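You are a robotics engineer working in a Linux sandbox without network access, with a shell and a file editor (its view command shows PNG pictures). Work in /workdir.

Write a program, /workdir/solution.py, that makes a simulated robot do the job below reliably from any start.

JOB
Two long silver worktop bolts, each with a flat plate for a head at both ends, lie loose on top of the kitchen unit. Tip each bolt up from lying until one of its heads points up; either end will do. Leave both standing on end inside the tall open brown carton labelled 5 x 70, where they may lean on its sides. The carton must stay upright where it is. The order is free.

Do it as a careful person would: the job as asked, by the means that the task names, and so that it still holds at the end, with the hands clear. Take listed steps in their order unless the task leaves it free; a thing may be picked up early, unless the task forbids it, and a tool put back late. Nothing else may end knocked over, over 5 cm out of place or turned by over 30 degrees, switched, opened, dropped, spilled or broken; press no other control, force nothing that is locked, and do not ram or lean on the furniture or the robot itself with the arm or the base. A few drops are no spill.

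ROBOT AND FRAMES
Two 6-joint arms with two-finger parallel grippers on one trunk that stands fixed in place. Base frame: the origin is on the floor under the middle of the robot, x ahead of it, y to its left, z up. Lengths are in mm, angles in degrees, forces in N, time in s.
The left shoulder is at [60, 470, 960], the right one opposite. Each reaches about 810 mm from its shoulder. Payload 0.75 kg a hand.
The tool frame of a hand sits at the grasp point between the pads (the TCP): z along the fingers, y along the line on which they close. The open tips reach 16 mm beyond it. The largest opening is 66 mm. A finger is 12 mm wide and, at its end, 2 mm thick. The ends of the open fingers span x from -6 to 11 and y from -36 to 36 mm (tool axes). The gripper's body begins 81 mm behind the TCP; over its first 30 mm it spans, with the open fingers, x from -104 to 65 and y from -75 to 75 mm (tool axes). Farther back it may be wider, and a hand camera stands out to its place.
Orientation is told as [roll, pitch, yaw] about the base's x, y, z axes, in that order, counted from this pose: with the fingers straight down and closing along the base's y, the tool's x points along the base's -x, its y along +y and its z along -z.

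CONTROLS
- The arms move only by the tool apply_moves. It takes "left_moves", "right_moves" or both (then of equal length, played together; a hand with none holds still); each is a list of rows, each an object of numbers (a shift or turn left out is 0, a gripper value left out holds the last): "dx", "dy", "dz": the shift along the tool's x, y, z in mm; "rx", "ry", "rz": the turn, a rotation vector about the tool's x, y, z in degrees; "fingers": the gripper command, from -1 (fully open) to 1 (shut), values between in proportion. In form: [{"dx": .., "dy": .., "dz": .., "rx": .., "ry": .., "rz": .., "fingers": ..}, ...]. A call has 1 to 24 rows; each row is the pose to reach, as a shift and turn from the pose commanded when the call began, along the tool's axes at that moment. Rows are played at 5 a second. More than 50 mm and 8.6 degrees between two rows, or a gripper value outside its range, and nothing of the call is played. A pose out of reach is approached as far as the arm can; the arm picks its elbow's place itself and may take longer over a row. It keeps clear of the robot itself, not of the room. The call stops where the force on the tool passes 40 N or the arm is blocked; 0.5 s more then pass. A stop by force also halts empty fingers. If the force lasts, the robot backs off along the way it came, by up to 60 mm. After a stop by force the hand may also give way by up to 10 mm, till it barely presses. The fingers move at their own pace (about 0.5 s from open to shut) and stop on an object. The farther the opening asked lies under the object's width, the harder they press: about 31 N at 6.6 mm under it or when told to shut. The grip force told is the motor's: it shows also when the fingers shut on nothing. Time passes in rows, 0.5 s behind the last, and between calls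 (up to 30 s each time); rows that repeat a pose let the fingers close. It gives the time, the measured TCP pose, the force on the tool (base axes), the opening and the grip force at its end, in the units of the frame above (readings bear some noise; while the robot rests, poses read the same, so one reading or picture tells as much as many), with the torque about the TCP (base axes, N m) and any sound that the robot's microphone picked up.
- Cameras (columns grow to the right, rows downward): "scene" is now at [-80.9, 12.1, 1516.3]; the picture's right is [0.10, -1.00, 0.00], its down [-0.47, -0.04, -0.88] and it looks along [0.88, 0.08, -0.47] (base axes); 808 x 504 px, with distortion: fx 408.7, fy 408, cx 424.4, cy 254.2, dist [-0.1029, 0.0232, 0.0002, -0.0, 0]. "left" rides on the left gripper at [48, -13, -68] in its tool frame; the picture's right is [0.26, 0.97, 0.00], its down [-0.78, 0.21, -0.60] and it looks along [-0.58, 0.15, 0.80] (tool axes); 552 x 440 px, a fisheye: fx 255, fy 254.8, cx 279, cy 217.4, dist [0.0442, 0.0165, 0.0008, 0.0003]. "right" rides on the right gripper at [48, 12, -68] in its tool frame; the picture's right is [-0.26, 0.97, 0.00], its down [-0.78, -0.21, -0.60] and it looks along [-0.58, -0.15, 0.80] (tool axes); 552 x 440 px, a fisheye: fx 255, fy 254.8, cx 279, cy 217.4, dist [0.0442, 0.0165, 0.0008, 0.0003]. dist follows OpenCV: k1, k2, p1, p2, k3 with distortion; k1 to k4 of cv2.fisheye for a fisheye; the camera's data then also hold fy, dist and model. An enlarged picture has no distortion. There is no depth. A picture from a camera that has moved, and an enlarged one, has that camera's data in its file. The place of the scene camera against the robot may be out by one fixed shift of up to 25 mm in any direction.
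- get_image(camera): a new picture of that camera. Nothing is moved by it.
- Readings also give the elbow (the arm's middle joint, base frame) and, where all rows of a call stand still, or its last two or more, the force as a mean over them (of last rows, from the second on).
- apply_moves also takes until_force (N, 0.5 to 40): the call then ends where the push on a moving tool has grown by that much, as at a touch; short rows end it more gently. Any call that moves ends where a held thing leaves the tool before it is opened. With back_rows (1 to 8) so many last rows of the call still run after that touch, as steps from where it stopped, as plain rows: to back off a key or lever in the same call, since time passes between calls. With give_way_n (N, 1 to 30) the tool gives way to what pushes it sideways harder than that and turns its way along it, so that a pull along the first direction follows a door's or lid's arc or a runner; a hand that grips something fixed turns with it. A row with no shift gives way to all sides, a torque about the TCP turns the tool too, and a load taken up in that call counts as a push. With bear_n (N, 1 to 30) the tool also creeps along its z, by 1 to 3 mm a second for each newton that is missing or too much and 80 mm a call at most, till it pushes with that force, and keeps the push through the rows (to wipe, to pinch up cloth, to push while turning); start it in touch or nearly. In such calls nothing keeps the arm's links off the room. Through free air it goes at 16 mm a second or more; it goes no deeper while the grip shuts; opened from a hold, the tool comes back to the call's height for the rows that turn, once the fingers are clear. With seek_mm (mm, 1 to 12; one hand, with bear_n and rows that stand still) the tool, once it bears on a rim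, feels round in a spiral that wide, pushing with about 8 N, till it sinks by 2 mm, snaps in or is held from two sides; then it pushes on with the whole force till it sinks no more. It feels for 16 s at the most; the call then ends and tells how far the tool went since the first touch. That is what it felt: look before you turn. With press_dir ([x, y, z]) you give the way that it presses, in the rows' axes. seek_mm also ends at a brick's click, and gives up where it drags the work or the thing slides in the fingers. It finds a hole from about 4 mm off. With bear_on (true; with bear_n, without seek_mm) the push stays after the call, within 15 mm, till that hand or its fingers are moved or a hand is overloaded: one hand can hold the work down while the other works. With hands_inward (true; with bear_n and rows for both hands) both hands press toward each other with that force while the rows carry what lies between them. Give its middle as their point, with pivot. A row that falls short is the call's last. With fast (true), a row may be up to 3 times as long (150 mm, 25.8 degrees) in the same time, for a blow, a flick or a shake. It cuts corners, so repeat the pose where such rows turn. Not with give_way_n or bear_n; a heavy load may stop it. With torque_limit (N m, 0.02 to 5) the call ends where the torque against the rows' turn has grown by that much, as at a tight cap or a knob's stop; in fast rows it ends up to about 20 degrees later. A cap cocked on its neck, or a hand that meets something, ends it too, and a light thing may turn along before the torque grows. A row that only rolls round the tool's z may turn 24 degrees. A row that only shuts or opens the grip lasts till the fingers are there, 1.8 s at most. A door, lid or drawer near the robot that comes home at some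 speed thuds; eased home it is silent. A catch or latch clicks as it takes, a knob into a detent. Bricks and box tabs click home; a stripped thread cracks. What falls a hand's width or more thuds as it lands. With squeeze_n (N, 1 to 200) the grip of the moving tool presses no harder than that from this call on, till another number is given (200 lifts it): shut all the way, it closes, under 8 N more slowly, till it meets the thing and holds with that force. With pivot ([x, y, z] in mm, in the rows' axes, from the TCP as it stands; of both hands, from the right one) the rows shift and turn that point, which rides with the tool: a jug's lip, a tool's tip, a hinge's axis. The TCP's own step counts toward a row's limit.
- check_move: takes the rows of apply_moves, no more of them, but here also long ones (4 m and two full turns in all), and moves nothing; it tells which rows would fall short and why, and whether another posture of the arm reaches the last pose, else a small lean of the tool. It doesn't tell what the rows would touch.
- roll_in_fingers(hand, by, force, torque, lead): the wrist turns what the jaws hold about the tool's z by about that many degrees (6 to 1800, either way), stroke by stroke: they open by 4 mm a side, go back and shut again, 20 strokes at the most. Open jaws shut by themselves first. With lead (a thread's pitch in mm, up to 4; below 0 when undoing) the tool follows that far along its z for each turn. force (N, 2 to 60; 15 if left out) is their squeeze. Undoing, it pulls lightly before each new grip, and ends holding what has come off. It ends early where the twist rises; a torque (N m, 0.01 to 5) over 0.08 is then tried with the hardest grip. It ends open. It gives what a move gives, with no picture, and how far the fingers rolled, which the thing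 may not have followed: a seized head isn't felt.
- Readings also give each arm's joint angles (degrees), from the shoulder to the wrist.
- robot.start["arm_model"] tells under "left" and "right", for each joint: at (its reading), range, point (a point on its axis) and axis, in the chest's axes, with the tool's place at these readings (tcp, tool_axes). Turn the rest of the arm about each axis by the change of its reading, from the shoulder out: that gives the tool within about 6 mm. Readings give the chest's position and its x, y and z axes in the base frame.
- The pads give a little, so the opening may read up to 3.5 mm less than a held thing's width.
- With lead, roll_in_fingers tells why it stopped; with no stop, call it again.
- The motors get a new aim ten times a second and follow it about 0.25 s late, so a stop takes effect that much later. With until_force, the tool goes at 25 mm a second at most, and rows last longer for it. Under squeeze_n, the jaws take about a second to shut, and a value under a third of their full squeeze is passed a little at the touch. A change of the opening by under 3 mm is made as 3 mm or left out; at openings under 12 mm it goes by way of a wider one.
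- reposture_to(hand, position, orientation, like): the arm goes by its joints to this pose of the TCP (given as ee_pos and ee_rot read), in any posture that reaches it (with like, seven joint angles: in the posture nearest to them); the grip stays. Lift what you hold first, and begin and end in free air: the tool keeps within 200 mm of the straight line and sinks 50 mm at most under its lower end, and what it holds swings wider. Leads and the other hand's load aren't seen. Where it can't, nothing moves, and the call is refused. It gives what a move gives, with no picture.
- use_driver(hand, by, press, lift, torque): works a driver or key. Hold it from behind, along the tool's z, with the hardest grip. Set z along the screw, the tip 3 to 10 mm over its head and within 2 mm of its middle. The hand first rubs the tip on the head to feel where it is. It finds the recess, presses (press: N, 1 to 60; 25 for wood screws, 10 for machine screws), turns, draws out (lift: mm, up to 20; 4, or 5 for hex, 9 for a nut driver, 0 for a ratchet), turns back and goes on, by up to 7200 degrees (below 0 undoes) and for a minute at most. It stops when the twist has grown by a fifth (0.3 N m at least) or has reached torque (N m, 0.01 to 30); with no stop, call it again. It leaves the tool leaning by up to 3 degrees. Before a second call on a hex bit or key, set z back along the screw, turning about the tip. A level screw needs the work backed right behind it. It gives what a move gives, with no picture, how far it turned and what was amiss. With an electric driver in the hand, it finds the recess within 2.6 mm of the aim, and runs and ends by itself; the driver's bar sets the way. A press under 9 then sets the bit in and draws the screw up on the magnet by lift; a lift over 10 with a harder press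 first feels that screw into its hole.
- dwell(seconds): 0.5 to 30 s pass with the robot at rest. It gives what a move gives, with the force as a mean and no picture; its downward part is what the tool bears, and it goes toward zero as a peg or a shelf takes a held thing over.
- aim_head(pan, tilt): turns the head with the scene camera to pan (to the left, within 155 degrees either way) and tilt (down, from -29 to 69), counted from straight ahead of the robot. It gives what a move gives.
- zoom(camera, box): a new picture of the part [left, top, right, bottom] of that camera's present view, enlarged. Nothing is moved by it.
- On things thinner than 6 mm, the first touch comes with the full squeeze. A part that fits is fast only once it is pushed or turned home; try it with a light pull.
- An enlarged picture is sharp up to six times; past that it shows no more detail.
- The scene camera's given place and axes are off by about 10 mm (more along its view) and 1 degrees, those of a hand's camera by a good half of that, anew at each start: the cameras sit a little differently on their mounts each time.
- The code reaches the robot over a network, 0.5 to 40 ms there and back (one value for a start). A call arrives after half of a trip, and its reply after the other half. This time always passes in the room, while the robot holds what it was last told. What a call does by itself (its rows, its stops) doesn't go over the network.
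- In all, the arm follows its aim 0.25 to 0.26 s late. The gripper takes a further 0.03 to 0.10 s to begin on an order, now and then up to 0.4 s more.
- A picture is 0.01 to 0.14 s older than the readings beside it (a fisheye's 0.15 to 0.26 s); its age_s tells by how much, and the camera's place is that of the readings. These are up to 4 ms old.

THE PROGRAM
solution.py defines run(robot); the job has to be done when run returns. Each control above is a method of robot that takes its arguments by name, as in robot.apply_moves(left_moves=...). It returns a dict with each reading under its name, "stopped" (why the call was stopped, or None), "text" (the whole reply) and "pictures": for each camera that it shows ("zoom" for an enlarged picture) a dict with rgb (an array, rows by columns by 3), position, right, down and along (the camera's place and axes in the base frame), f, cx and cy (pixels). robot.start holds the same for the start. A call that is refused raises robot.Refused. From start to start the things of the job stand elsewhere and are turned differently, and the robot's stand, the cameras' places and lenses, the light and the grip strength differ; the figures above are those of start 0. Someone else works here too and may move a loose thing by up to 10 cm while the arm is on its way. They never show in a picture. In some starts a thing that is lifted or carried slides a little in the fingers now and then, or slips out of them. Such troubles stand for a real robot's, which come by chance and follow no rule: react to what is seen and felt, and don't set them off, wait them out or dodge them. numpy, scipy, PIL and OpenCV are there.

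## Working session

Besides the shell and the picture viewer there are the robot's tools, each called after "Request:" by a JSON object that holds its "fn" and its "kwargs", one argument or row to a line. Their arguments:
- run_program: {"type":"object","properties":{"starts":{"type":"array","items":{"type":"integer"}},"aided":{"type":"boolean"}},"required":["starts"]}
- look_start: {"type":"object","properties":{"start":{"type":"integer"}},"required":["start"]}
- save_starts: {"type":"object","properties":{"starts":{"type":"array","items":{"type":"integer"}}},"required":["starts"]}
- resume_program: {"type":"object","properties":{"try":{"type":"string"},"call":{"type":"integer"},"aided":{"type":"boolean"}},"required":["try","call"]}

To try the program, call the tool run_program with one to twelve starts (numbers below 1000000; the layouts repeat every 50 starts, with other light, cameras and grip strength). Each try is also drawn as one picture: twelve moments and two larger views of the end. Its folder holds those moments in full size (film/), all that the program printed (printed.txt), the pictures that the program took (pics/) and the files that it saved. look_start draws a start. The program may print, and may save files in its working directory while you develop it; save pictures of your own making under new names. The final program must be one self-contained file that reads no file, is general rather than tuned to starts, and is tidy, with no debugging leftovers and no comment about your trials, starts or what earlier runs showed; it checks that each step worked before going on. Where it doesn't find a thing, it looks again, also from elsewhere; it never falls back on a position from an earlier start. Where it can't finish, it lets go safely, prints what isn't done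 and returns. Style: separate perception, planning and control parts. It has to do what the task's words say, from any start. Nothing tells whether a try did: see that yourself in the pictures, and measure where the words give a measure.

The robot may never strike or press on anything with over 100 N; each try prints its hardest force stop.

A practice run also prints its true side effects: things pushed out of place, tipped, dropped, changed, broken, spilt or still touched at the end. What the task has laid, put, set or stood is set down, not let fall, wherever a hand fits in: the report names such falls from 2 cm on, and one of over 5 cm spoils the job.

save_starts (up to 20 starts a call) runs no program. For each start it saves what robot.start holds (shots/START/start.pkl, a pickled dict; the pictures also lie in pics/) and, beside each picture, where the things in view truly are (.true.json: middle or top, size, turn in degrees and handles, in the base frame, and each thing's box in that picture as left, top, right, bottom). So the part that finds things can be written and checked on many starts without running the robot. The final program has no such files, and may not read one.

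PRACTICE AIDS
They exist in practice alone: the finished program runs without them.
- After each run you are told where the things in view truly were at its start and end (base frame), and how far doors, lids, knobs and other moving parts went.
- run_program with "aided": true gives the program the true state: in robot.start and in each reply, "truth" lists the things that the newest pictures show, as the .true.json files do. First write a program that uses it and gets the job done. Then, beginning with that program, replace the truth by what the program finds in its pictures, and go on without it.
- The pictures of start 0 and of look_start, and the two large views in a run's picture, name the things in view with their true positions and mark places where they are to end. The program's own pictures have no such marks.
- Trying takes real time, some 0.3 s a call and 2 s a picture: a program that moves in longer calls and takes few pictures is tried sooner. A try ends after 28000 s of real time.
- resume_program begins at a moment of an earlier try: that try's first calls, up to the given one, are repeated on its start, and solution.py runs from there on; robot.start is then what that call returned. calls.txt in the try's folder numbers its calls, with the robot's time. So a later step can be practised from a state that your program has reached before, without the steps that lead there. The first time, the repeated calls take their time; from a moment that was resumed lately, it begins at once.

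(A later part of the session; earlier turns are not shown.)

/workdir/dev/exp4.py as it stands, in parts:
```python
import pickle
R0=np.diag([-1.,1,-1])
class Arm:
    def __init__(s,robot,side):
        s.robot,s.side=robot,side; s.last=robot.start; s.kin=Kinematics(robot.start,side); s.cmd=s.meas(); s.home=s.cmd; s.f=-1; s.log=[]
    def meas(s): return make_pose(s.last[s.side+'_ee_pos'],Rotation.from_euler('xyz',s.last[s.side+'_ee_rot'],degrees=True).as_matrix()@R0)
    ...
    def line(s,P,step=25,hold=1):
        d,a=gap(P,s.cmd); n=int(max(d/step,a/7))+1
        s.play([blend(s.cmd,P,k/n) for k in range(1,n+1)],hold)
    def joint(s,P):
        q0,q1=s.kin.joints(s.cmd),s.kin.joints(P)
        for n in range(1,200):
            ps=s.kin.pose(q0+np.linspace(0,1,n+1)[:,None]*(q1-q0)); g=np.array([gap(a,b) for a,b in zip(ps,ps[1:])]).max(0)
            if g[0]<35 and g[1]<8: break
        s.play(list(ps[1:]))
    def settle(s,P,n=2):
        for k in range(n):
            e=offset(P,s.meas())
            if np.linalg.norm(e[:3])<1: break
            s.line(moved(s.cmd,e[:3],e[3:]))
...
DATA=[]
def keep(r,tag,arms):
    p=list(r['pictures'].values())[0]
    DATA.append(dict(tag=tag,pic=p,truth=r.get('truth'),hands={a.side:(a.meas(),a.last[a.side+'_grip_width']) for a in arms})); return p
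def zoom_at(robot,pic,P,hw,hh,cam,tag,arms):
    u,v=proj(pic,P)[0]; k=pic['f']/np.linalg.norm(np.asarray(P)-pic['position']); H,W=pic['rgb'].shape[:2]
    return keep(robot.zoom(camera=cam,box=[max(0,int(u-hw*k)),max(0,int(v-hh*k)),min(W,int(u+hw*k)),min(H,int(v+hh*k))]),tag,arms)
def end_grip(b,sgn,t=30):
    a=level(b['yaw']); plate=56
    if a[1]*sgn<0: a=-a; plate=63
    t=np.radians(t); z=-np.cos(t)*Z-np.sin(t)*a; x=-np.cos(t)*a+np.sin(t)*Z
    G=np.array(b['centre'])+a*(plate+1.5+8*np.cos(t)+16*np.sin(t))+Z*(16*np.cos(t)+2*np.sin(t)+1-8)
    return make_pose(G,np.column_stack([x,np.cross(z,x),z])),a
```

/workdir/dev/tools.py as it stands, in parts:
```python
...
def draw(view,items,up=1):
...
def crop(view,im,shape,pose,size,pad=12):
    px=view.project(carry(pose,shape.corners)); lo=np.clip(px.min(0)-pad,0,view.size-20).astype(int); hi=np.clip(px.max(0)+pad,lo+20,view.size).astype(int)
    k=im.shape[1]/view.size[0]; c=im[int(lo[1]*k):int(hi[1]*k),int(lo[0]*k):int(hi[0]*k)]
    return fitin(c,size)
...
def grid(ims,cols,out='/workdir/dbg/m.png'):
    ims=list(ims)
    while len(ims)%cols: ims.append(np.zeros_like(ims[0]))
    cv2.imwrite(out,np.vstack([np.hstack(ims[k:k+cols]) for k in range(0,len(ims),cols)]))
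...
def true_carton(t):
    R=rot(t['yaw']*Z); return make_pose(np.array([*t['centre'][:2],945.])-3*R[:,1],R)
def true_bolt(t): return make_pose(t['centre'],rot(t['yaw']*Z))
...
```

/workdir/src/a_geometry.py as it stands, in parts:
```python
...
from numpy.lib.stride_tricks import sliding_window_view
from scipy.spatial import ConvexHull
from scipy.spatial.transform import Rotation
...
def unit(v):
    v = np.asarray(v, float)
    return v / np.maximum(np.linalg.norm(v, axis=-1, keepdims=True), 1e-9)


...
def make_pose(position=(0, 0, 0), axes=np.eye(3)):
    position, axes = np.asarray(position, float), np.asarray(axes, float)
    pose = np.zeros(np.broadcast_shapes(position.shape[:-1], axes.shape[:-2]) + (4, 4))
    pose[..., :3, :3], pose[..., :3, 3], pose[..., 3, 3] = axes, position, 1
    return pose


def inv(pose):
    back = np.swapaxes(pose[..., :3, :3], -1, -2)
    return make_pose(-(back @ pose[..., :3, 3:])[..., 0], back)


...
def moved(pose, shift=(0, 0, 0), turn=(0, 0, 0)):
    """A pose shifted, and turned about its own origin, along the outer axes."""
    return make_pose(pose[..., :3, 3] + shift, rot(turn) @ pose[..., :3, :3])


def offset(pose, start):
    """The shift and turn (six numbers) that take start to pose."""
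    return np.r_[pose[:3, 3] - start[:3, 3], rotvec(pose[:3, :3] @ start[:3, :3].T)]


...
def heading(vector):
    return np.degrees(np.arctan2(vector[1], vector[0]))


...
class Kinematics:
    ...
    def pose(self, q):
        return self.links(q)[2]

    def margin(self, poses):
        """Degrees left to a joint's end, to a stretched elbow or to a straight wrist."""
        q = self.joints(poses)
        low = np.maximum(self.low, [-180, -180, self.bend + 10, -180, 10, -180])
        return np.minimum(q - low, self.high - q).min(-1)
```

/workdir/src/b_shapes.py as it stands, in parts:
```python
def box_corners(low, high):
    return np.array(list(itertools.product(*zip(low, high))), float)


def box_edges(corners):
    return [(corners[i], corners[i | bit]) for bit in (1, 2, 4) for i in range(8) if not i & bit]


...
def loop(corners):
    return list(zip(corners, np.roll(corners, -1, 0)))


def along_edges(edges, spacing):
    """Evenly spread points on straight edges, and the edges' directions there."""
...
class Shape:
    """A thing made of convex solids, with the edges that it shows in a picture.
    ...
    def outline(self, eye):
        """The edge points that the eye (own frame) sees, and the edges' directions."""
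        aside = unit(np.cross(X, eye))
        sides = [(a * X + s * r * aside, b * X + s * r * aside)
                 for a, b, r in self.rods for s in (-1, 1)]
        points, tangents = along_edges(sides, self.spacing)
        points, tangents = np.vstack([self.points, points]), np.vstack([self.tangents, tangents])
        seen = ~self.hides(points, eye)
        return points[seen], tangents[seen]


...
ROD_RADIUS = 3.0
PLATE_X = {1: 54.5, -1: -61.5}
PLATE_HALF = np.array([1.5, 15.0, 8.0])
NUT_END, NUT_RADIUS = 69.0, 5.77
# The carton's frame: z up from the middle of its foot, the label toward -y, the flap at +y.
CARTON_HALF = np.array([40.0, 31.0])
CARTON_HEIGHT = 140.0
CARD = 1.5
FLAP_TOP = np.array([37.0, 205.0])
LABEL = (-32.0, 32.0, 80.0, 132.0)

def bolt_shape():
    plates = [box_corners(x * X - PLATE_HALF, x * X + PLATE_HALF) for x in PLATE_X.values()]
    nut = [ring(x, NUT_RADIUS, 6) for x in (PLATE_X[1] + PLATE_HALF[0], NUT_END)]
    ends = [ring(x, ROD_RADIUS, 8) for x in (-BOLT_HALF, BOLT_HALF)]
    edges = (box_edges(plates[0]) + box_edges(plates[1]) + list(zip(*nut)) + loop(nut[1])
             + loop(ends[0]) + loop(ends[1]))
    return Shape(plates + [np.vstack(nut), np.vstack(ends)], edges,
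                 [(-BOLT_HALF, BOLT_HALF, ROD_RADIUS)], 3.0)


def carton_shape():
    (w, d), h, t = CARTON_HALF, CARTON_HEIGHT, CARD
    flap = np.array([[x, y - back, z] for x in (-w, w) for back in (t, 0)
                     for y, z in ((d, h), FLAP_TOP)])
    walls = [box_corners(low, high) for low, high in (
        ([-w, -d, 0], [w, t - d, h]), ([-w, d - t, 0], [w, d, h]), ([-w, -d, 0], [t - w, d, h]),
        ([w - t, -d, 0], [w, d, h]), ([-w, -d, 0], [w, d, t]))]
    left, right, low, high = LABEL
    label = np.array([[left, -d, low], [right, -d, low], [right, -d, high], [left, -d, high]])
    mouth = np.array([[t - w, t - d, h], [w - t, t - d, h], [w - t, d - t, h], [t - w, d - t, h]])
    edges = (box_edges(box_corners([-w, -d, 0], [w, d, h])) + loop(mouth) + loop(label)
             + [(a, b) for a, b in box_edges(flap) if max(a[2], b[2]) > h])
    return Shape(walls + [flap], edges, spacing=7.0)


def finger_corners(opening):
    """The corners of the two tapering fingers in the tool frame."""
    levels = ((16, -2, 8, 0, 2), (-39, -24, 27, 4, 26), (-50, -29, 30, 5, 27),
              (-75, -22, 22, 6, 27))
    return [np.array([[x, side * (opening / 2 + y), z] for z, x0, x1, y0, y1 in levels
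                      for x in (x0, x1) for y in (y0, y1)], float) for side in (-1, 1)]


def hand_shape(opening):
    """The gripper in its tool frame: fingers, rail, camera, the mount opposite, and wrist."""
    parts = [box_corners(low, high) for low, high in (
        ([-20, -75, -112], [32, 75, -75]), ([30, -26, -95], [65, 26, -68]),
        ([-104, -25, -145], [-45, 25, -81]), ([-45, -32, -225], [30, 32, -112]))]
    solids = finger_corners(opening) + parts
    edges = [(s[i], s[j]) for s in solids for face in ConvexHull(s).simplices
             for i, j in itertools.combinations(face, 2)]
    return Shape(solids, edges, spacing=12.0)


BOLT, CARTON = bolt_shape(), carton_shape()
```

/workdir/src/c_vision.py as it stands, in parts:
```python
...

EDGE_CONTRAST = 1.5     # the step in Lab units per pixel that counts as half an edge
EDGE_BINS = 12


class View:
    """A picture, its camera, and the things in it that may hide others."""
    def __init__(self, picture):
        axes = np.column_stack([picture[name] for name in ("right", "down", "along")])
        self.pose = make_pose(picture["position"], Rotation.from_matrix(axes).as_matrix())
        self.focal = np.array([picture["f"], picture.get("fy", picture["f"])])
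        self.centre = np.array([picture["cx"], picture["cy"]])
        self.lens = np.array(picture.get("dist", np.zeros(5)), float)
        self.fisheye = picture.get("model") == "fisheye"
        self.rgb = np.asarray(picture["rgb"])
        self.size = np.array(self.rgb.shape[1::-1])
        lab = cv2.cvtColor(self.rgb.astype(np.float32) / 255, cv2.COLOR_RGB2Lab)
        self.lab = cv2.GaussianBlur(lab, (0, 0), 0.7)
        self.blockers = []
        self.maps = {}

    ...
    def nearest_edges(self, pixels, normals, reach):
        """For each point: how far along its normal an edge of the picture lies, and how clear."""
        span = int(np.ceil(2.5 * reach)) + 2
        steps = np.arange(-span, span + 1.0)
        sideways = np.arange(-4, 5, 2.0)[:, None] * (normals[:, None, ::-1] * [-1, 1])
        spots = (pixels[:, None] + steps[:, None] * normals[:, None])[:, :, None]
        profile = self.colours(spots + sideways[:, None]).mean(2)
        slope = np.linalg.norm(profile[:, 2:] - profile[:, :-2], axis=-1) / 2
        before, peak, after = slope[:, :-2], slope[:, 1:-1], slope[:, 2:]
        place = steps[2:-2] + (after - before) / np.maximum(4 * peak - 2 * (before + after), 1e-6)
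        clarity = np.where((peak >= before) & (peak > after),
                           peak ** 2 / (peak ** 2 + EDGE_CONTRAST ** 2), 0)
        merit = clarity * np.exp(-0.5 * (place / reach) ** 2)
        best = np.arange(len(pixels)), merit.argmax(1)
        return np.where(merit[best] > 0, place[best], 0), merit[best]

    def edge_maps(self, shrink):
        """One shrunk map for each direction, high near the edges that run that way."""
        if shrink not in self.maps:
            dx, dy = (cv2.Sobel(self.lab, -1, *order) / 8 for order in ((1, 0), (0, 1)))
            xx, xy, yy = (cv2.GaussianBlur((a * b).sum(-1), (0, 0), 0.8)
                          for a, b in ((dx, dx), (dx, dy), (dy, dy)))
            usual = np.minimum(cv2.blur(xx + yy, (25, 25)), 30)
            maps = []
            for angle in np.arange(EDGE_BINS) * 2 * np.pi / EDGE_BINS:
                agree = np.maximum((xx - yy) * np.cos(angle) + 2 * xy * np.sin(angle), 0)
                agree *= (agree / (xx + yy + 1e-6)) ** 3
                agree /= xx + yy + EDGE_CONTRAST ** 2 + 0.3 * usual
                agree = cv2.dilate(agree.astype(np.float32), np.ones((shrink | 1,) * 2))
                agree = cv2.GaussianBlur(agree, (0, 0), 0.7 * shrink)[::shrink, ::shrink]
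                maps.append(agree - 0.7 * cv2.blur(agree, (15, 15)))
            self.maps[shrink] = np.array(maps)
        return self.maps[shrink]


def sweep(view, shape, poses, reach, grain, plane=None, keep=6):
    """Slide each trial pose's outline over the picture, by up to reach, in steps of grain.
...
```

View /workdir/dbg/m.png

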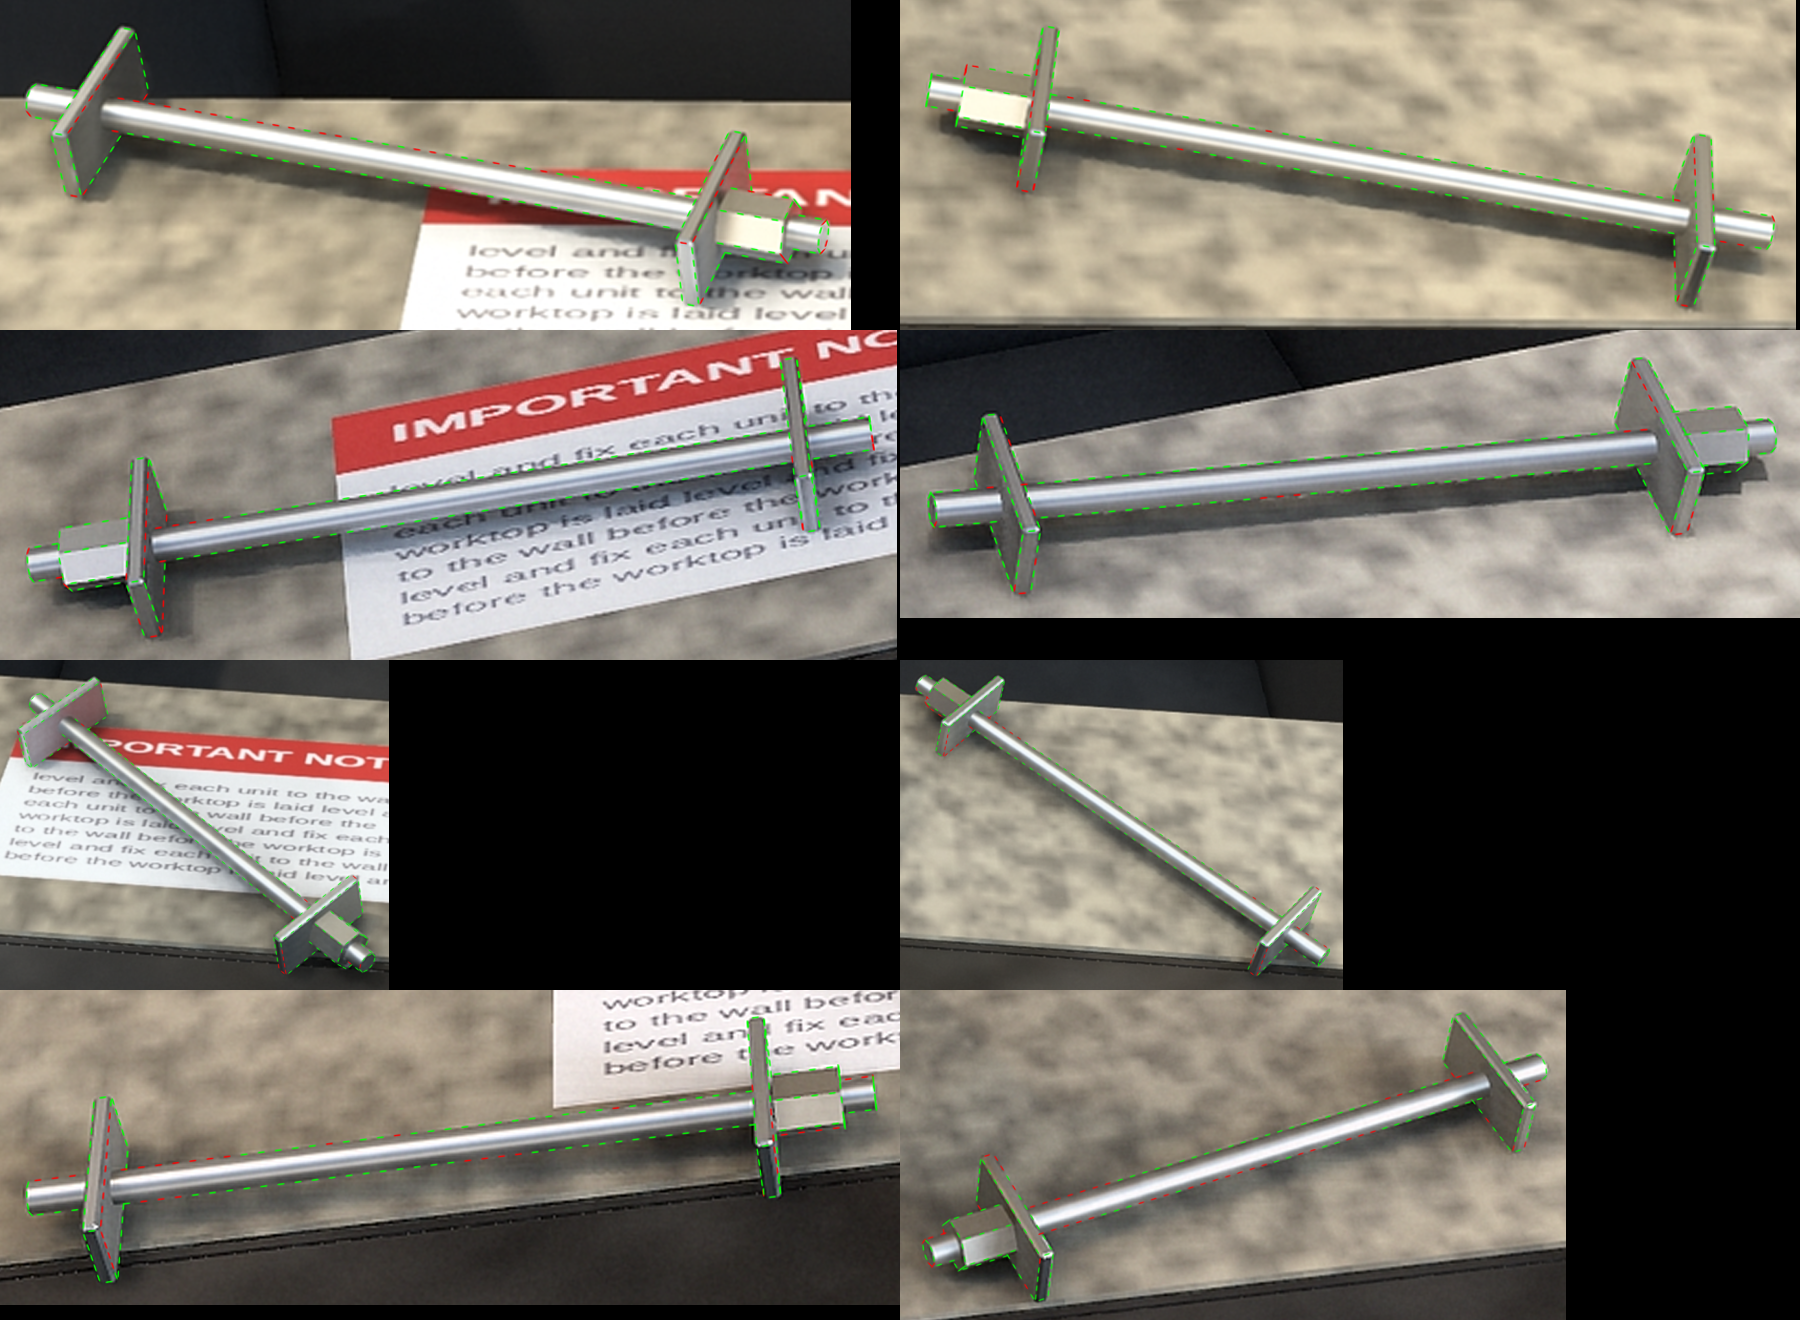

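```bash
cd /workdir/dev; python3 - <<'EOF'
import re
s=open('../src/b_shapes.py').read()
s=s.replace("PLATE_X = {1: 54.5, -1: -61.5}","PLATE_X = {1: 55.0, -1: -62.0}").replace("[1.5, 15.0, 8.0]","[1.5, 14.7, 7.6]")
s=s.replace("[40.0, 31.0]","[40.0, 30.0]").replace("[37.0, 205.0]","[38.0, 205.0]").replace("(-32.0, 32.0, 80.0, 132.0)","(-32.0, 32.0, 78.5, 134.2)")
s=s.replace("((d, h), FLAP_TOP)","((d + t, h), FLAP_TOP)")
s=s.replace("""    edges = (box_edges(box_corners([-w, -d, 0], [w, d, h])) + loop(mouth) + loop(label)
             + [(a, b) for a, b in box_edges(flap) if max(a[2], b[2]) > h])
""","""    outside = box_edges(box_corners([-w, -d, 0], [w, d, h]))
    edges = ([(a, b) for a, b in outside if min(a @ (Y + Z), b @ (Y + Z)) < d + h] + loop(mouth)
             + loop(label) + [(a, b) for a, b in box_edges(flap) if max(a[2], b[2]) > h])
""")
open('../src/b_shapes.py','w').write(s)
s=open('tools.py').read().replace("-3*R[:,1]","-4*R[:,1]"); s+='''
R0=np.diag([-1.,1,-1])
def read_pose(r,side): return make_pose(r[side+'_ee_pos'],Rotation.from_euler('xyz',r[side+'_ee_rot'],degrees=True).as_matrix()@R0)
'''
open('tools.py','w').write(s)
EOF
cat > t4.py <<'EOF'
from tools import *
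def fshape(p,opening):
    x0,x1,t,a0,a1,i0,i1,o0,o1=p; D=36
    sol=[];edges=[]
    for sd in (-1,1):
        c=np.array([[x+D*k*a,sd*(opening/2+y+D*k*b),16-D*k] for x,a,ys in ((x0,-a0,((0,i0),(t,o0))),(x1,a1,((0,i1),(t,o1)))) for y,b in ys for k in (0,1)])
        sol.append(c); edges+=[(a,b) for a,b in box_edges(c) if max(a[2],b[2])>0]
    return Shape(sol,edges,spacing=2.0)
p=np.array([-2,8,2,0.40,0.24,0.09,0.09,0.44,0.44])
if __name__=='__main__':
    ims=[]
    for s in (6,8):
        d=pickle.load(open(f'../runs/007_start{s}/data.pkl','rb'))
        for x in d['data']:
            if 'hover25' in x['tag']:
                side=x['tag'].split('_')[0]; H,w=x['hands'][side]; v=View(x['pic']); v.pose=inv(H)@v.pose; S=fshape(p,w)
                print(v.pose[:3,3])
                c=sweep(v,S,[make_pose(dz*v.pose[:3,2]) for dz in range(-12,13,3)],14,0.5,None,4)
                f=max((Fit(S,[v],P,[5,5,5,.6,.6,.6],np.eye(4)) for P in c),key=lambda f:f.score); print(offset(f.pose,np.eye(4)),f.score)
                v.rgb=(255*(v.rgb/255.)**0.55).astype(np.uint8)
                ims.append(draw(v,[(S,f.pose)],1.7)[150:600])
    grid(ims,2)
EOF
python3 t4.py
```

```text
[ 47.85 -13.07 -67.43]
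[ 3.36 -4.09 -1.81 -0.23  1.04  0.25] 0.6104300730153802
[ 47.97  11.61 -67.31]
[ 5.99  6.97  0.66  0.35  0.48 -0.05] 0.4411961396193034
[ 46.73 -12.99 -67.69]
[-4.36 -2.19  0.35 -0.08  0.42  0.03] 0.40068211163910655
[ 46.84  11.1  -68.3 ]
[-3.27 -1.01 -0.62  0.02  0.84  0.  ] 0.5023512963493456
```

View /workdir/dbg/m.png

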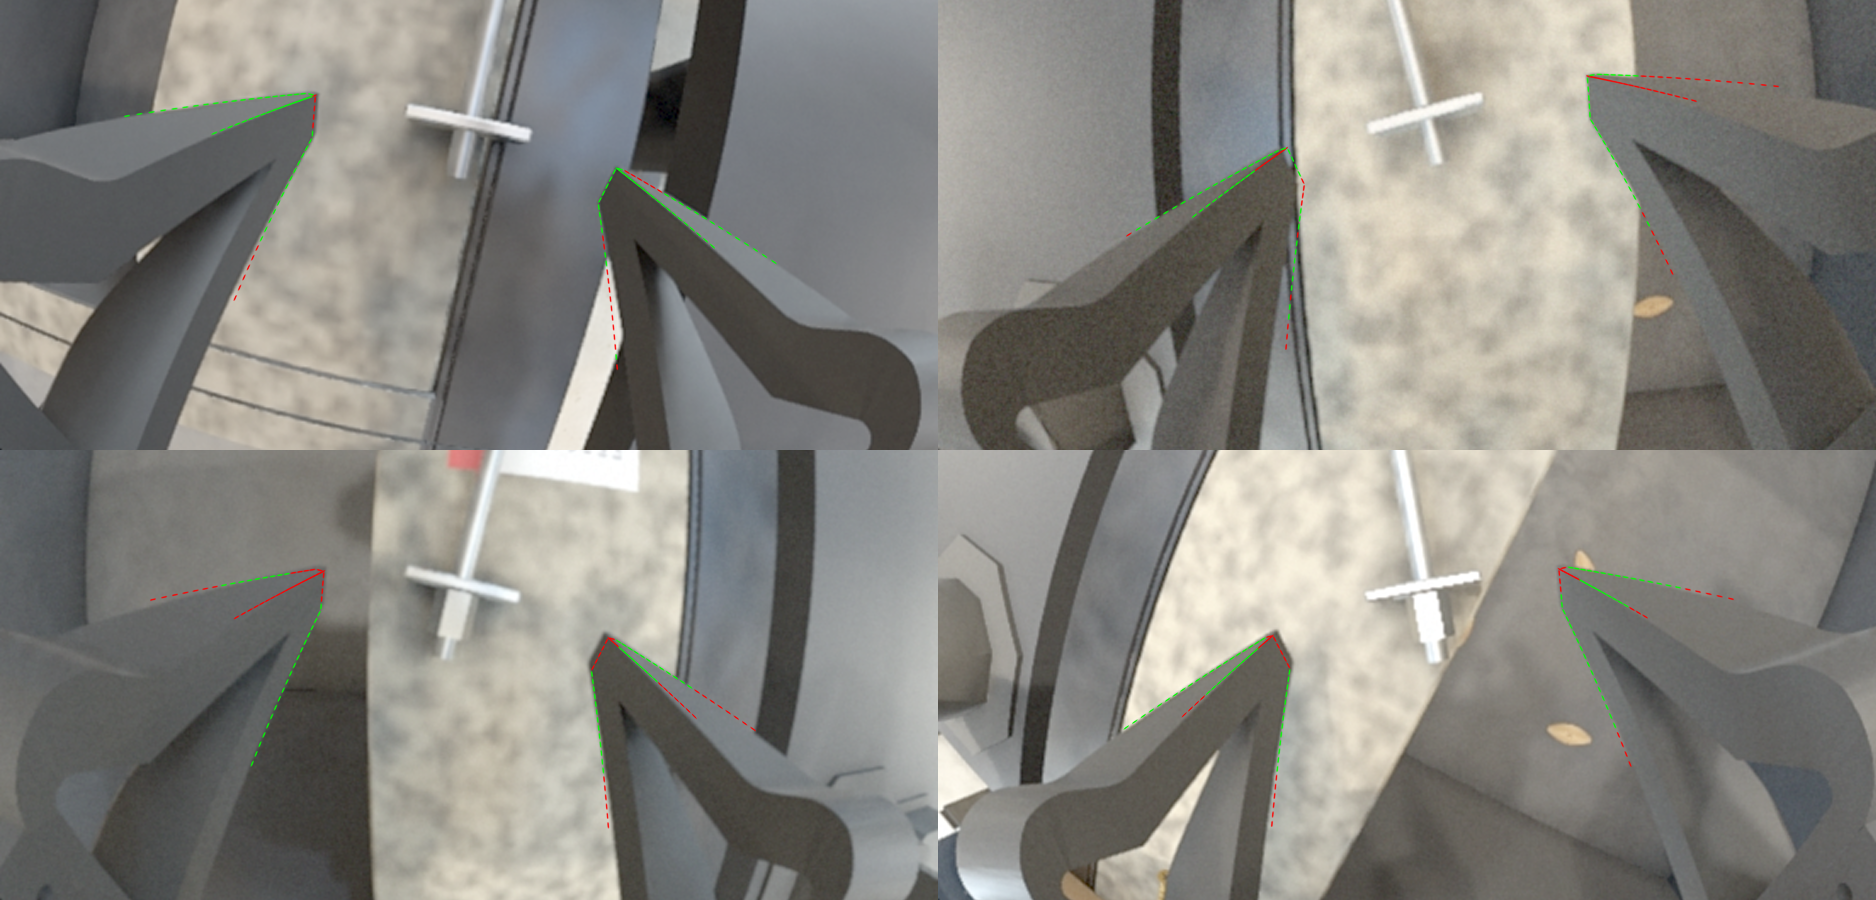

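```bash
cd /workdir/dev; cat > t5.py <<'EOF'
from tools import *
from t4 import fshape,p
V=[]
def add(pic,H,w,tag):
    v=View(pic); v.pose=inv(H)@v.pose; S=fshape(p,66)
    c=sweep(v,S,[make_pose(dz*v.pose[:3,2]) for dz in range(-12,13,3)],14,0.5,None,4)
    f=max((Fit(S,[v],P,[5,5,5,.5,.5,.5],np.eye(4)) for P in c),key=lambda f:f.score); v.maps={}; V.append([v,f.pose,tag,f.score])
for s in range(30):
    st=pickle.load(open(f'../shots/{s}/start.pkl','rb'))
    for side in ('left','right'): add(st['pictures'][side],read_pose(st,side),66,(s,side,'start'))
for s in (0,1,3,6,7,8):
    d=pickle.load(open(f'../runs/007_start{s}/data.pkl','rb'))
    for x in d['data']:
        if 'hover' in x['tag']: side=x['tag'].split('_')[0]; add(x['pic'],*x['hands'][side],(s,side,x['tag'][-7:]))
print(np.percentile([v[3] for v in V],[0,10,50,90]))
def ev(p,upd=False):
    S=fshape(p,66); tot=0
    for it in V:
        f=Fit(S,[it[0]],it[1],[5,5,5,.5,.5,.5],np.eye(4),reaches=(3,2,1.5,1,1) if upd else (1.2,1,1)); tot+=f.score
        if upd: it[1]=f.pose; it[3]=f.score
    return tot/len(V)
sc=np.array([1,1,1,.03,.03,.03,.03,.03,.03])
for step in (1,1,1,0.5,0.5,0.5,0.25,0.25):
    ev(p,True); best=ev(p)
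    for i in (0,1,2,3,4,5,6,8):
        for sg in (1,-1):
            q=p.copy(); q[i]+=sg*step*sc[i]; e=ev(q)
            if e>best: best,p=e,q; break
    print(p.round(3).tolist(),best,flush=True)
ev(p,True)
E=np.array([offset(v[1],np.eye(4)) for v in V[:60]]); print('mean',E.mean(0),'median',np.median(E,0),'sd',E.std(0))
for v in sorted(V,key=lambda v:v[2]):
    if v[2][0] in (0,6,8): print(v[2],offset(v[1],np.eye(4)),round(v[3],2))
EOF
python3 t5.py
```

```text
[0.32 0.39 0.44 0.51]
[-1.0, 8.0, 2.0, 0.37, 0.21, 0.09, 0.09, 0.44, 0.41] 0.6492270444414017
[-1.0, 8.0, 2.0, 0.37, 0.21, 0.09, 0.09, 0.44, 0.41] 0.6561354853528282
[-1.0, 8.0, 2.0, 0.37, 0.21, 0.09, 0.09, 0.44, 0.41] 0.6628792158985076
[-1.5, 8.0, 2.0, 0.355, 0.21, 0.09, 0.09, 0.44, 0.425] 0.6799334033253321
[-1.5, 8.0, 2.0, 0.355, 0.195, 0.09, 0.09, 0.44, 0.425] 0.680535942178173
[-2.0, 8.0, 2.0, 0.34, 0.195, 0.09, 0.09, 0.44, 0.44] 0.6845197774884526
[-2.0, 8.0, 1.75, 0.348, 0.195, 0.09, 0.098, 0.44, 0.448] 0.6899341839103452
[-2.0, 8.0, 1.75, 0.34, 0.195, 0.09, 0.098, 0.44, 0.448] 0.6903429870815203
mean [ 0.7  -0.09 -0.83  0.02  0.04 -0.02] median [ 0.87 -0.44 -0.58  0.03  0.06  0.02] sd [4.61 3.53 4.81 0.21 0.18 0.24]
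(0, 'left', 'hover25') [ 2.09 -3.28 -0.33  0.28  0.29 -0.15] 0.68
(0, 'left', 'hover80') [ 2.07 -3.17 -0.18  0.22  0.28 -0.14] 0.57
(0, 'left', 'start') [ 1.56 -3.71 -0.41  0.24  0.28 -0.17] 0.59
(0, 'right', 'hover25') [ 3.54 -0.35 -4.76  0.22  0.07 -0.11] 0.78
(0, 'right', 'hover80') [ 3.67 -0.3  -5.01  0.21  0.09 -0.12] 0.74
(0, 'right', 'start') [ 3.96  1.32 -5.23  0.16  0.13 -0.2 ] 0.68
(6, 'left', 'hover25') [ 3.79 -3.74 -0.72 -0.21 -0.21  0.35] 0.79
(6, 'left', 'hover80') [ 3.7  -4.13 -0.58 -0.19 -0.21  0.38] 0.75
(6, 'left', 'start') [ 2.67 -4.07 -0.95 -0.12 -0.23  0.32] 0.71
(6, 'right', 'hover25') [ 6.97  6.12 -0.67 -0.01 -0.06 -0.06] 0.56
(6, 'right', 'hover80') [ 7.24  5.95 -1.09  0.02 -0.02 -0.1 ] 0.56
(6, 'right', 'start') [ 7.99  7.19 -1.34  0.13  0.01 -0.14] 0.71
(8, 'left', 'hover25') [-4.6  -2.19  3.07  0.19  0.24 -0.  ] 0.64
(8, 'left', 'hover80') [-4.95 -2.37  3.45  0.15  0.18 -0.04] 0.6
(8, 'left', 'start') [-4.38 -1.03  3.53  0.18  0.31 -0.06] 0.69
(8, 'right', 'hover25') [-3.42 -0.89  2.05 -0.11  0.04  0.23] 0.74
(8, 'right', 'hover80') [-3.41 -0.89  2.23 -0.07 -0.    0.21] 0.62
(8, 'right', 'start') [-2.11 -0.65  2.53 -0.18  0.07  0.24] 0.74
```

```bash
cd /workdir/dev; python3 - <<'EOF'
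s=open('../src/b_shapes.py').read()
a=s.index("def finger_corners"); b=s.index("def hand_shape")
s=s[:a]+'''# Cross sections of a finger in the tool frame: z, then the span in x and outward from the pad.
FINGER = ((16, -2, 8, 0, 1.75), (-20, -14.3, 15, 3.3, 17.8), (-39, -22, 26, 5, 26),
          (-52, -29, 30, 6, 27), (-75, -22, 22, 6, 27))


def finger_corners(opening, sections=FINGER):
    return [np.array([[x, side * (opening / 2 + y), z] for z, x0, x1, y0, y1 in sections
                      for x in (x0, x1) for y in (y0, y1)], float) for side in (-1, 1)]


def fingertips_shape(opening):
    """The straight ends of both fingers, which the hand's own camera sees."""
    tips = finger_corners(opening, FINGER[:2])
    edges = [(a, b) for tip in tips for a, b in box_edges(tip) if max(a[2], b[2]) > 0]
    return Shape(tips, edges, spacing=2.0)


'''+s[b:]
open('../src/b_shapes.py','w').write(s)
EOF
cat > t6.py <<'EOF'
from tools import *
TIPS=fingertips_shape(66)
for s in (0,1,3,6,7,8):
    d=pickle.load(open(f'../runs/007_start{s}/data.pkl','rb'))
    for side in ('left','right'):
        xs=[x for x in d['data'] if x['tag'].startswith(side)]
        if not xs: continue
        vs=[]
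        for x in xs:
            v=View(x['pic']); v.pose=inv(x['hands'][side][0])@v.pose; vs.append(v)
        c=sweep(vs[0],TIPS,[make_pose(dz*vs[0].pose[:3,2]) for dz in range(-12,13,3)],14,0.5,None,4)
        f=max((Fit(TIPS,vs,P,[5,5,5,.5,.5,.5],np.eye(4)) for P in c),key=lambda f:f.score)
        for k in (0,2):
            x=xs[k]; H=x['hands'][side][0]
            for v in vs[k:k+2]: v.pose=H@inv(f.pose)@v.pose; v.blockers=[(hand_shape(66),H,1.5)]
            bs=[t for t in x['truth'] if 'bolt' in t['name']]; b=min(bs,key=lambda t:np.linalg.norm(t['centre']-H[:3,3])); T=true_bolt(b)
            out=[]
            for use in ([vs[k]],vs[k:k+2]):
                t0=time.time()
                c=sweep(vs[k],BOLT,[moved(T,turn=a*Z,shift=dz*Z) for a in (-6,-3,0,3,6) for dz in (-12,-6,0,6,12)],25,0.8,Z,6)
                g=max((Fit(BOLT,use,P,[15,15,15,4,4,4],T) for P in c),key=lambda f:f.score)
                E=offset(T@inv(g.pose)@H,H); out.append(f"{E.round(1)} {g.score:.2f}")
            print(s,side[0],k,round(f.score,2),*out,round(time.time()-t0,1))
EOF
python3 t6.py
```

```text
Traceback (most recent call last):
  File "/workdir/dev/t6.py", line 21, in <module>
    g=max((Fit(BOLT,use,P,[15,15,15,4,4,4],T) for P in c),key=lambda f:f.score)
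ValueError: max() iterable argument is empty
```

```bash
cd /workdir/dev; sed -i 's/(hand_shape(66),H,1.5)/(Shape(finger_corners(66)),H,1.0)/' t6.py; python3 t6.py
```

```text
0 l 0 0.67 [-2.  -4.   0.3  2.3 -1.2  0.1] 0.68 [-2.4 -5.9  2.3  3.3 -1.7  0.1] 0.64 0.2
0 l 2 0.67 [-2.1 -3.   2.8  3.1 -1.5 -0.1] 0.69 [-2.7 -3.2  2.7  3.4 -2.5 -0. ] 0.70 0.2
0 r 0 0.78 [-5.3  2.  -2.5 -4.3  1.4 -2.2] 0.56 [-3.   2.4 13.5 -5.1  0.2 -2.1] 0.56 0.2
0 r 2 0.78 [-4.7  1.8  1.2 -4.7  1.8 -1.6] 0.67 [-2.4  1.8  8.1 -5.7  2.2 -1.4] 0.65 0.2
1 l 0 0.69 [-5.6 -4.9  5.   2.8 -0.3  4.6] 0.56 [-3.2 -5.9  8.3  3.4  1.1  4.7] 0.50 0.2
1 l 2 0.69 [ 1.3  2.4  6.1 -2.   2.9  3.7] 0.60 [ 1.4  2.6  6.2 -2.2  2.9  3.8] 0.58 0.2
1 r 0 0.64 [ 2.   2.8  4.1 -1.7  1.4  1.6] 0.66 [ 3.6  2.7  2.9 -1.3  2.5  1.5] 0.61 0.2
1 r 2 0.64 [ 0.4  2.2  0.6 -2.7  1.8  2.2] 0.67 [ 2.   1.9  1.5 -2.   4.2  2.4] 0.57 0.2
3 l 0 0.7 [-8.6  7.5 -0.8  3.5 -2.3 -0.6] 0.60 [-8.8  5.2  1.8  4.7 -2.7 -0.5] 0.53 0.2
3 l 2 0.7 [-2.7  4.4 -0.5  1.6 -1.4 -0.6] 0.57 [-2.   3.9 -0.5  2.  -0.6 -1.1] 0.59 0.2
6 l 0 0.75 [13.4 -0.4 16.9  3.1 -0.3 -0.6] 0.58 [ 7.2 -3.6 20.8  4.7 -1.  -0.7] 0.56 0.2
6 l 2 0.75 [ 1.9 -2.3 -9.6  6.7 -0.2 -1.6] 0.75 [  1.8  -0.  -10.4   8.   -0.6  -1.7] 0.67 0.2
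6 r 0 0.58 [ 0.1  7.7 14.6 -4.   0.2 -1.7] 0.62 [ 3.1  8.6 13.5 -3.7 -0.2 -0.2] 0.45 0.2
6 r 2 0.58 [ 3.   4.1 16.2 -5.9 -1.9 -1.3] 0.56 [ 2.8  4.8 18.6 -6.6 -2.4 -1.3] 0.55 0.2
7 l 0 0.67 [-1.7 -1.4 -0.5  2.4  0.5  1.5] 0.68 [ 1.1 -2.4  2.4  3.3  2.1  1.5] 0.66 0.2
7 l 2 0.67 [-2.3  0.1 -1.2  0.1 -1.   1.5] 0.69 [-2.  -1.6 -0.2  3.2 -0.6  1.3] 0.69 0.2
7 r 0 0.65 [ 0.9  1.9  3.2 -2.3  1.   1.8] 0.61 [ 1.2  4.4 10.3 -3.9  0.7  2.1] 0.59 0.2
7 r 2 0.65 [-0.9  1.3 24.6 -4.7 -0.7  2.3] 0.64 [-1.3  1.7 25.5 -5.2 -1.2  2.4] 0.51 0.2
8 l 0 0.61 [-3.5  0.8 -1.1  2.1 -1.5  1.6] 0.50 [-1.   3.1 -3.7  0.2 -0.2 -2.9] 0.43 0.2
8 l 2 0.61 [-1.5 -0.4 -1.4  3.8 -0.1  0.4] 0.62 [-1.   0.2 -1.9  2.1  1.   0.6] 0.58 0.2
8 r 0 0.69 [-0.3  0.8  1.5 -2.6 -0.4  2.4] 0.59 [ 0.6 -1.9 -3.5 -0.6  0.4  2.4] 0.51 0.2
8 r 2 0.69 [ 0.3 -1.8 -1.2  1.2  1.9  2.4] 0.57 [-0.4 -0.4 -0.9 -1.6  0.2  2.7] 0.56 0.2
```

```bash
cd /workdir/dev; python3 - <<'EOF'
s=open('t6.py').read()
s=s.replace("TIPS=","ims=[]\nTIPS=").replace("            print(s,side[0]","            if (s,side[0],k) in [(7,'r',2),(6,'l',0),(6,'r',2),(0,'r',0)]: ims+=[crop(v,draw(v,[(BOLT,g.pose)],3),BOLT,g.pose,(420,520)) for v in vs[k:k+2]]\n            if 0: print(s,side[0]")
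open('t6b.py','w').write(s+"grid(ims,4)\n")
EOF
python3 t6b.py
```

```text
(no output)
```

View /workdir/dbg/m.png

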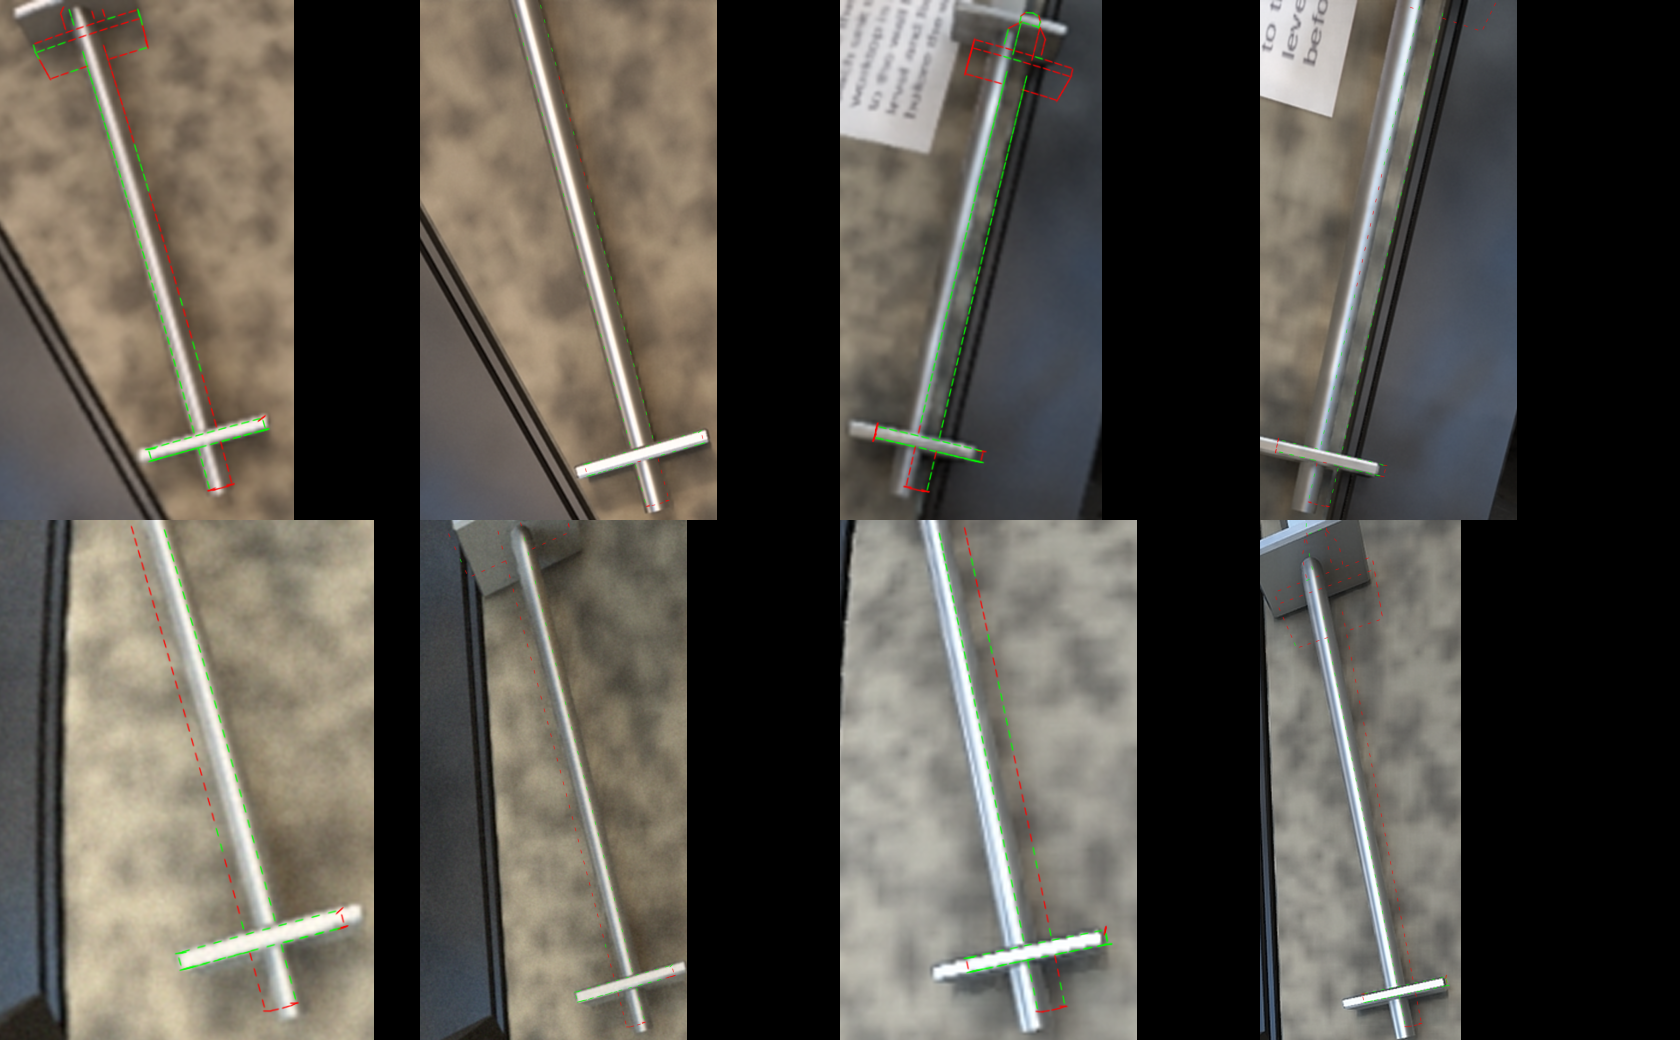

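```bash
cd /workdir/dev
python3 - <<'EOF'
s=open('../src/c_vision.py').read()
s=s.replace("self.lab = cv2.GaussianBlur(lab, (0, 0), 0.7)","self.lab = cv2.GaussianBlur(lab * np.float32([1, CHROMA, CHROMA]), (0, 0), 0.7)")
s=s.replace("EDGE_BINS = 12","EDGE_BINS = 12\nCHROMA = 2.0\nSOFT = 2.5")
s=s.replace("span = int(np.ceil(2.5 * reach)) + 2\n","span = int(np.ceil(2.5 * reach)) + 6\n")
s=s.replace("""        slope = np.linalg.norm(profile[:, 2:] - profile[:, :-2], axis=-1) / 2
""","""        slope = (profile[:, 2:] - profile[:, :-2]) / 2
        sharp = slope - gaussian_filter1d(slope, SOFT, axis=1, mode="nearest")
        slope = np.maximum((sharp * unit(slope)).sum(-1), 0)
""")
s=s.replace("EDGE_CONTRAST = 1.5","EDGE_CONTRAST = 1.0")
s=s.replace("""            dx, dy = (cv2.Sobel(self.lab, -1, *order) / 8 for order in ((1, 0), (0, 1)))
""","""            detail = self.lab - cv2.GaussianBlur(self.lab, (0, 0), SOFT)
            dx, dy = (cv2.Sobel(detail, -1, *order) / 8 for order in ((1, 0), (0, 1)))
""")
open('../src/c_vision.py','w').write(s)
s=open('../src/a_geometry.py').read()
s=s.replace("from scipy.spatial import ConvexHull","from scipy.ndimage import gaussian_filter1d\nfrom scipy.spatial import ConvexHull")
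open('../src/a_geometry.py','w').write(s)
s=open('../src/b_shapes.py').read()
s=s.replace("along_edges(sides, self.spacing)","along_edges(sides, 2 * self.spacing)")
s=s.replace("""    edges = (box_edges(plates[0]) + box_edges(plates[1]) + list(zip(*nut)) + loop(nut[1])
             + loop(ends[0]) + loop(ends[1]))
""","""    rims = box_edges(plates[0]) + box_edges(plates[1])
    short = [(a, b) for a, b in rims if a[0] != b[0]]     # counted thrice: they fix the width
    edges = rims + 2 * short + list(zip(*nut)) + loop(nut[1]) + loop(ends[0]) + loop(ends[1])
""")
open('../src/b_shapes.py','w').write(s)
EOF
cat > exp5run.py <<'EOF'
def run(robot):
    th=robot.start['truth']; arms=[Arm(robot,'left'),Arm(robot,'right')]
    bs=sorted([t for t in th if 'bolt' in t['name']],key=lambda t:-t['centre'][1]); c=[t for t in th if 'box' in t['name']][0]
    pan=heading(np.array(c['centre'])-[-200,0,0])
    for dp in (25,-25,0):
        robot.aim_head(pan=pan+dp,tilt=42); pic=keep(robot.get_image(camera='scene'),'scene',arms)
        zoom_at(robot,pic,c['centre'],90,125,'scene','carton',arms)
    for dy in (230,-230): zoom_at(robot,pic,np.array([c['centre'][0],c['centre'][1]+dy,950]),215,90,'scene','rail',arms)
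    for A,b,sgn in zip(arms,bs,(1,-1)):
        G,a=end_grip(b,sgn,30); m=min(A.kin.margin(moved(G,h*Z)) for h in (0,80,140))
        if m<=3: continue
        A.joint(moved(G,130*Z))
        for h,fw,half,at in ((110,25,100,0),(50,0,65,35),(20,0,50,45)):
            P=moved(G,h*Z-fw*a); A.line(P); A.settle(P,1)
            hp=keep(robot.get_image(camera=A.side),A.side+'_hover%d'%h,arms)
            zoom_at(robot,hp,np.array(b['centre'])+a*at,half,half,A.side,A.side+'_zoom%d'%h,arms)
        A.line(moved(G,140*Z+20*a)); A.joint(A.home)
    pickle.dump(dict(data=DATA,logs={a.side:a.log for a in arms},start=robot.start),open('data.pkl','wb'))
EOF
cd ..; cat src/a_geometry.py dev/exp4.py dev/exp5run.py > solution.py
```

```text
(no output)
```

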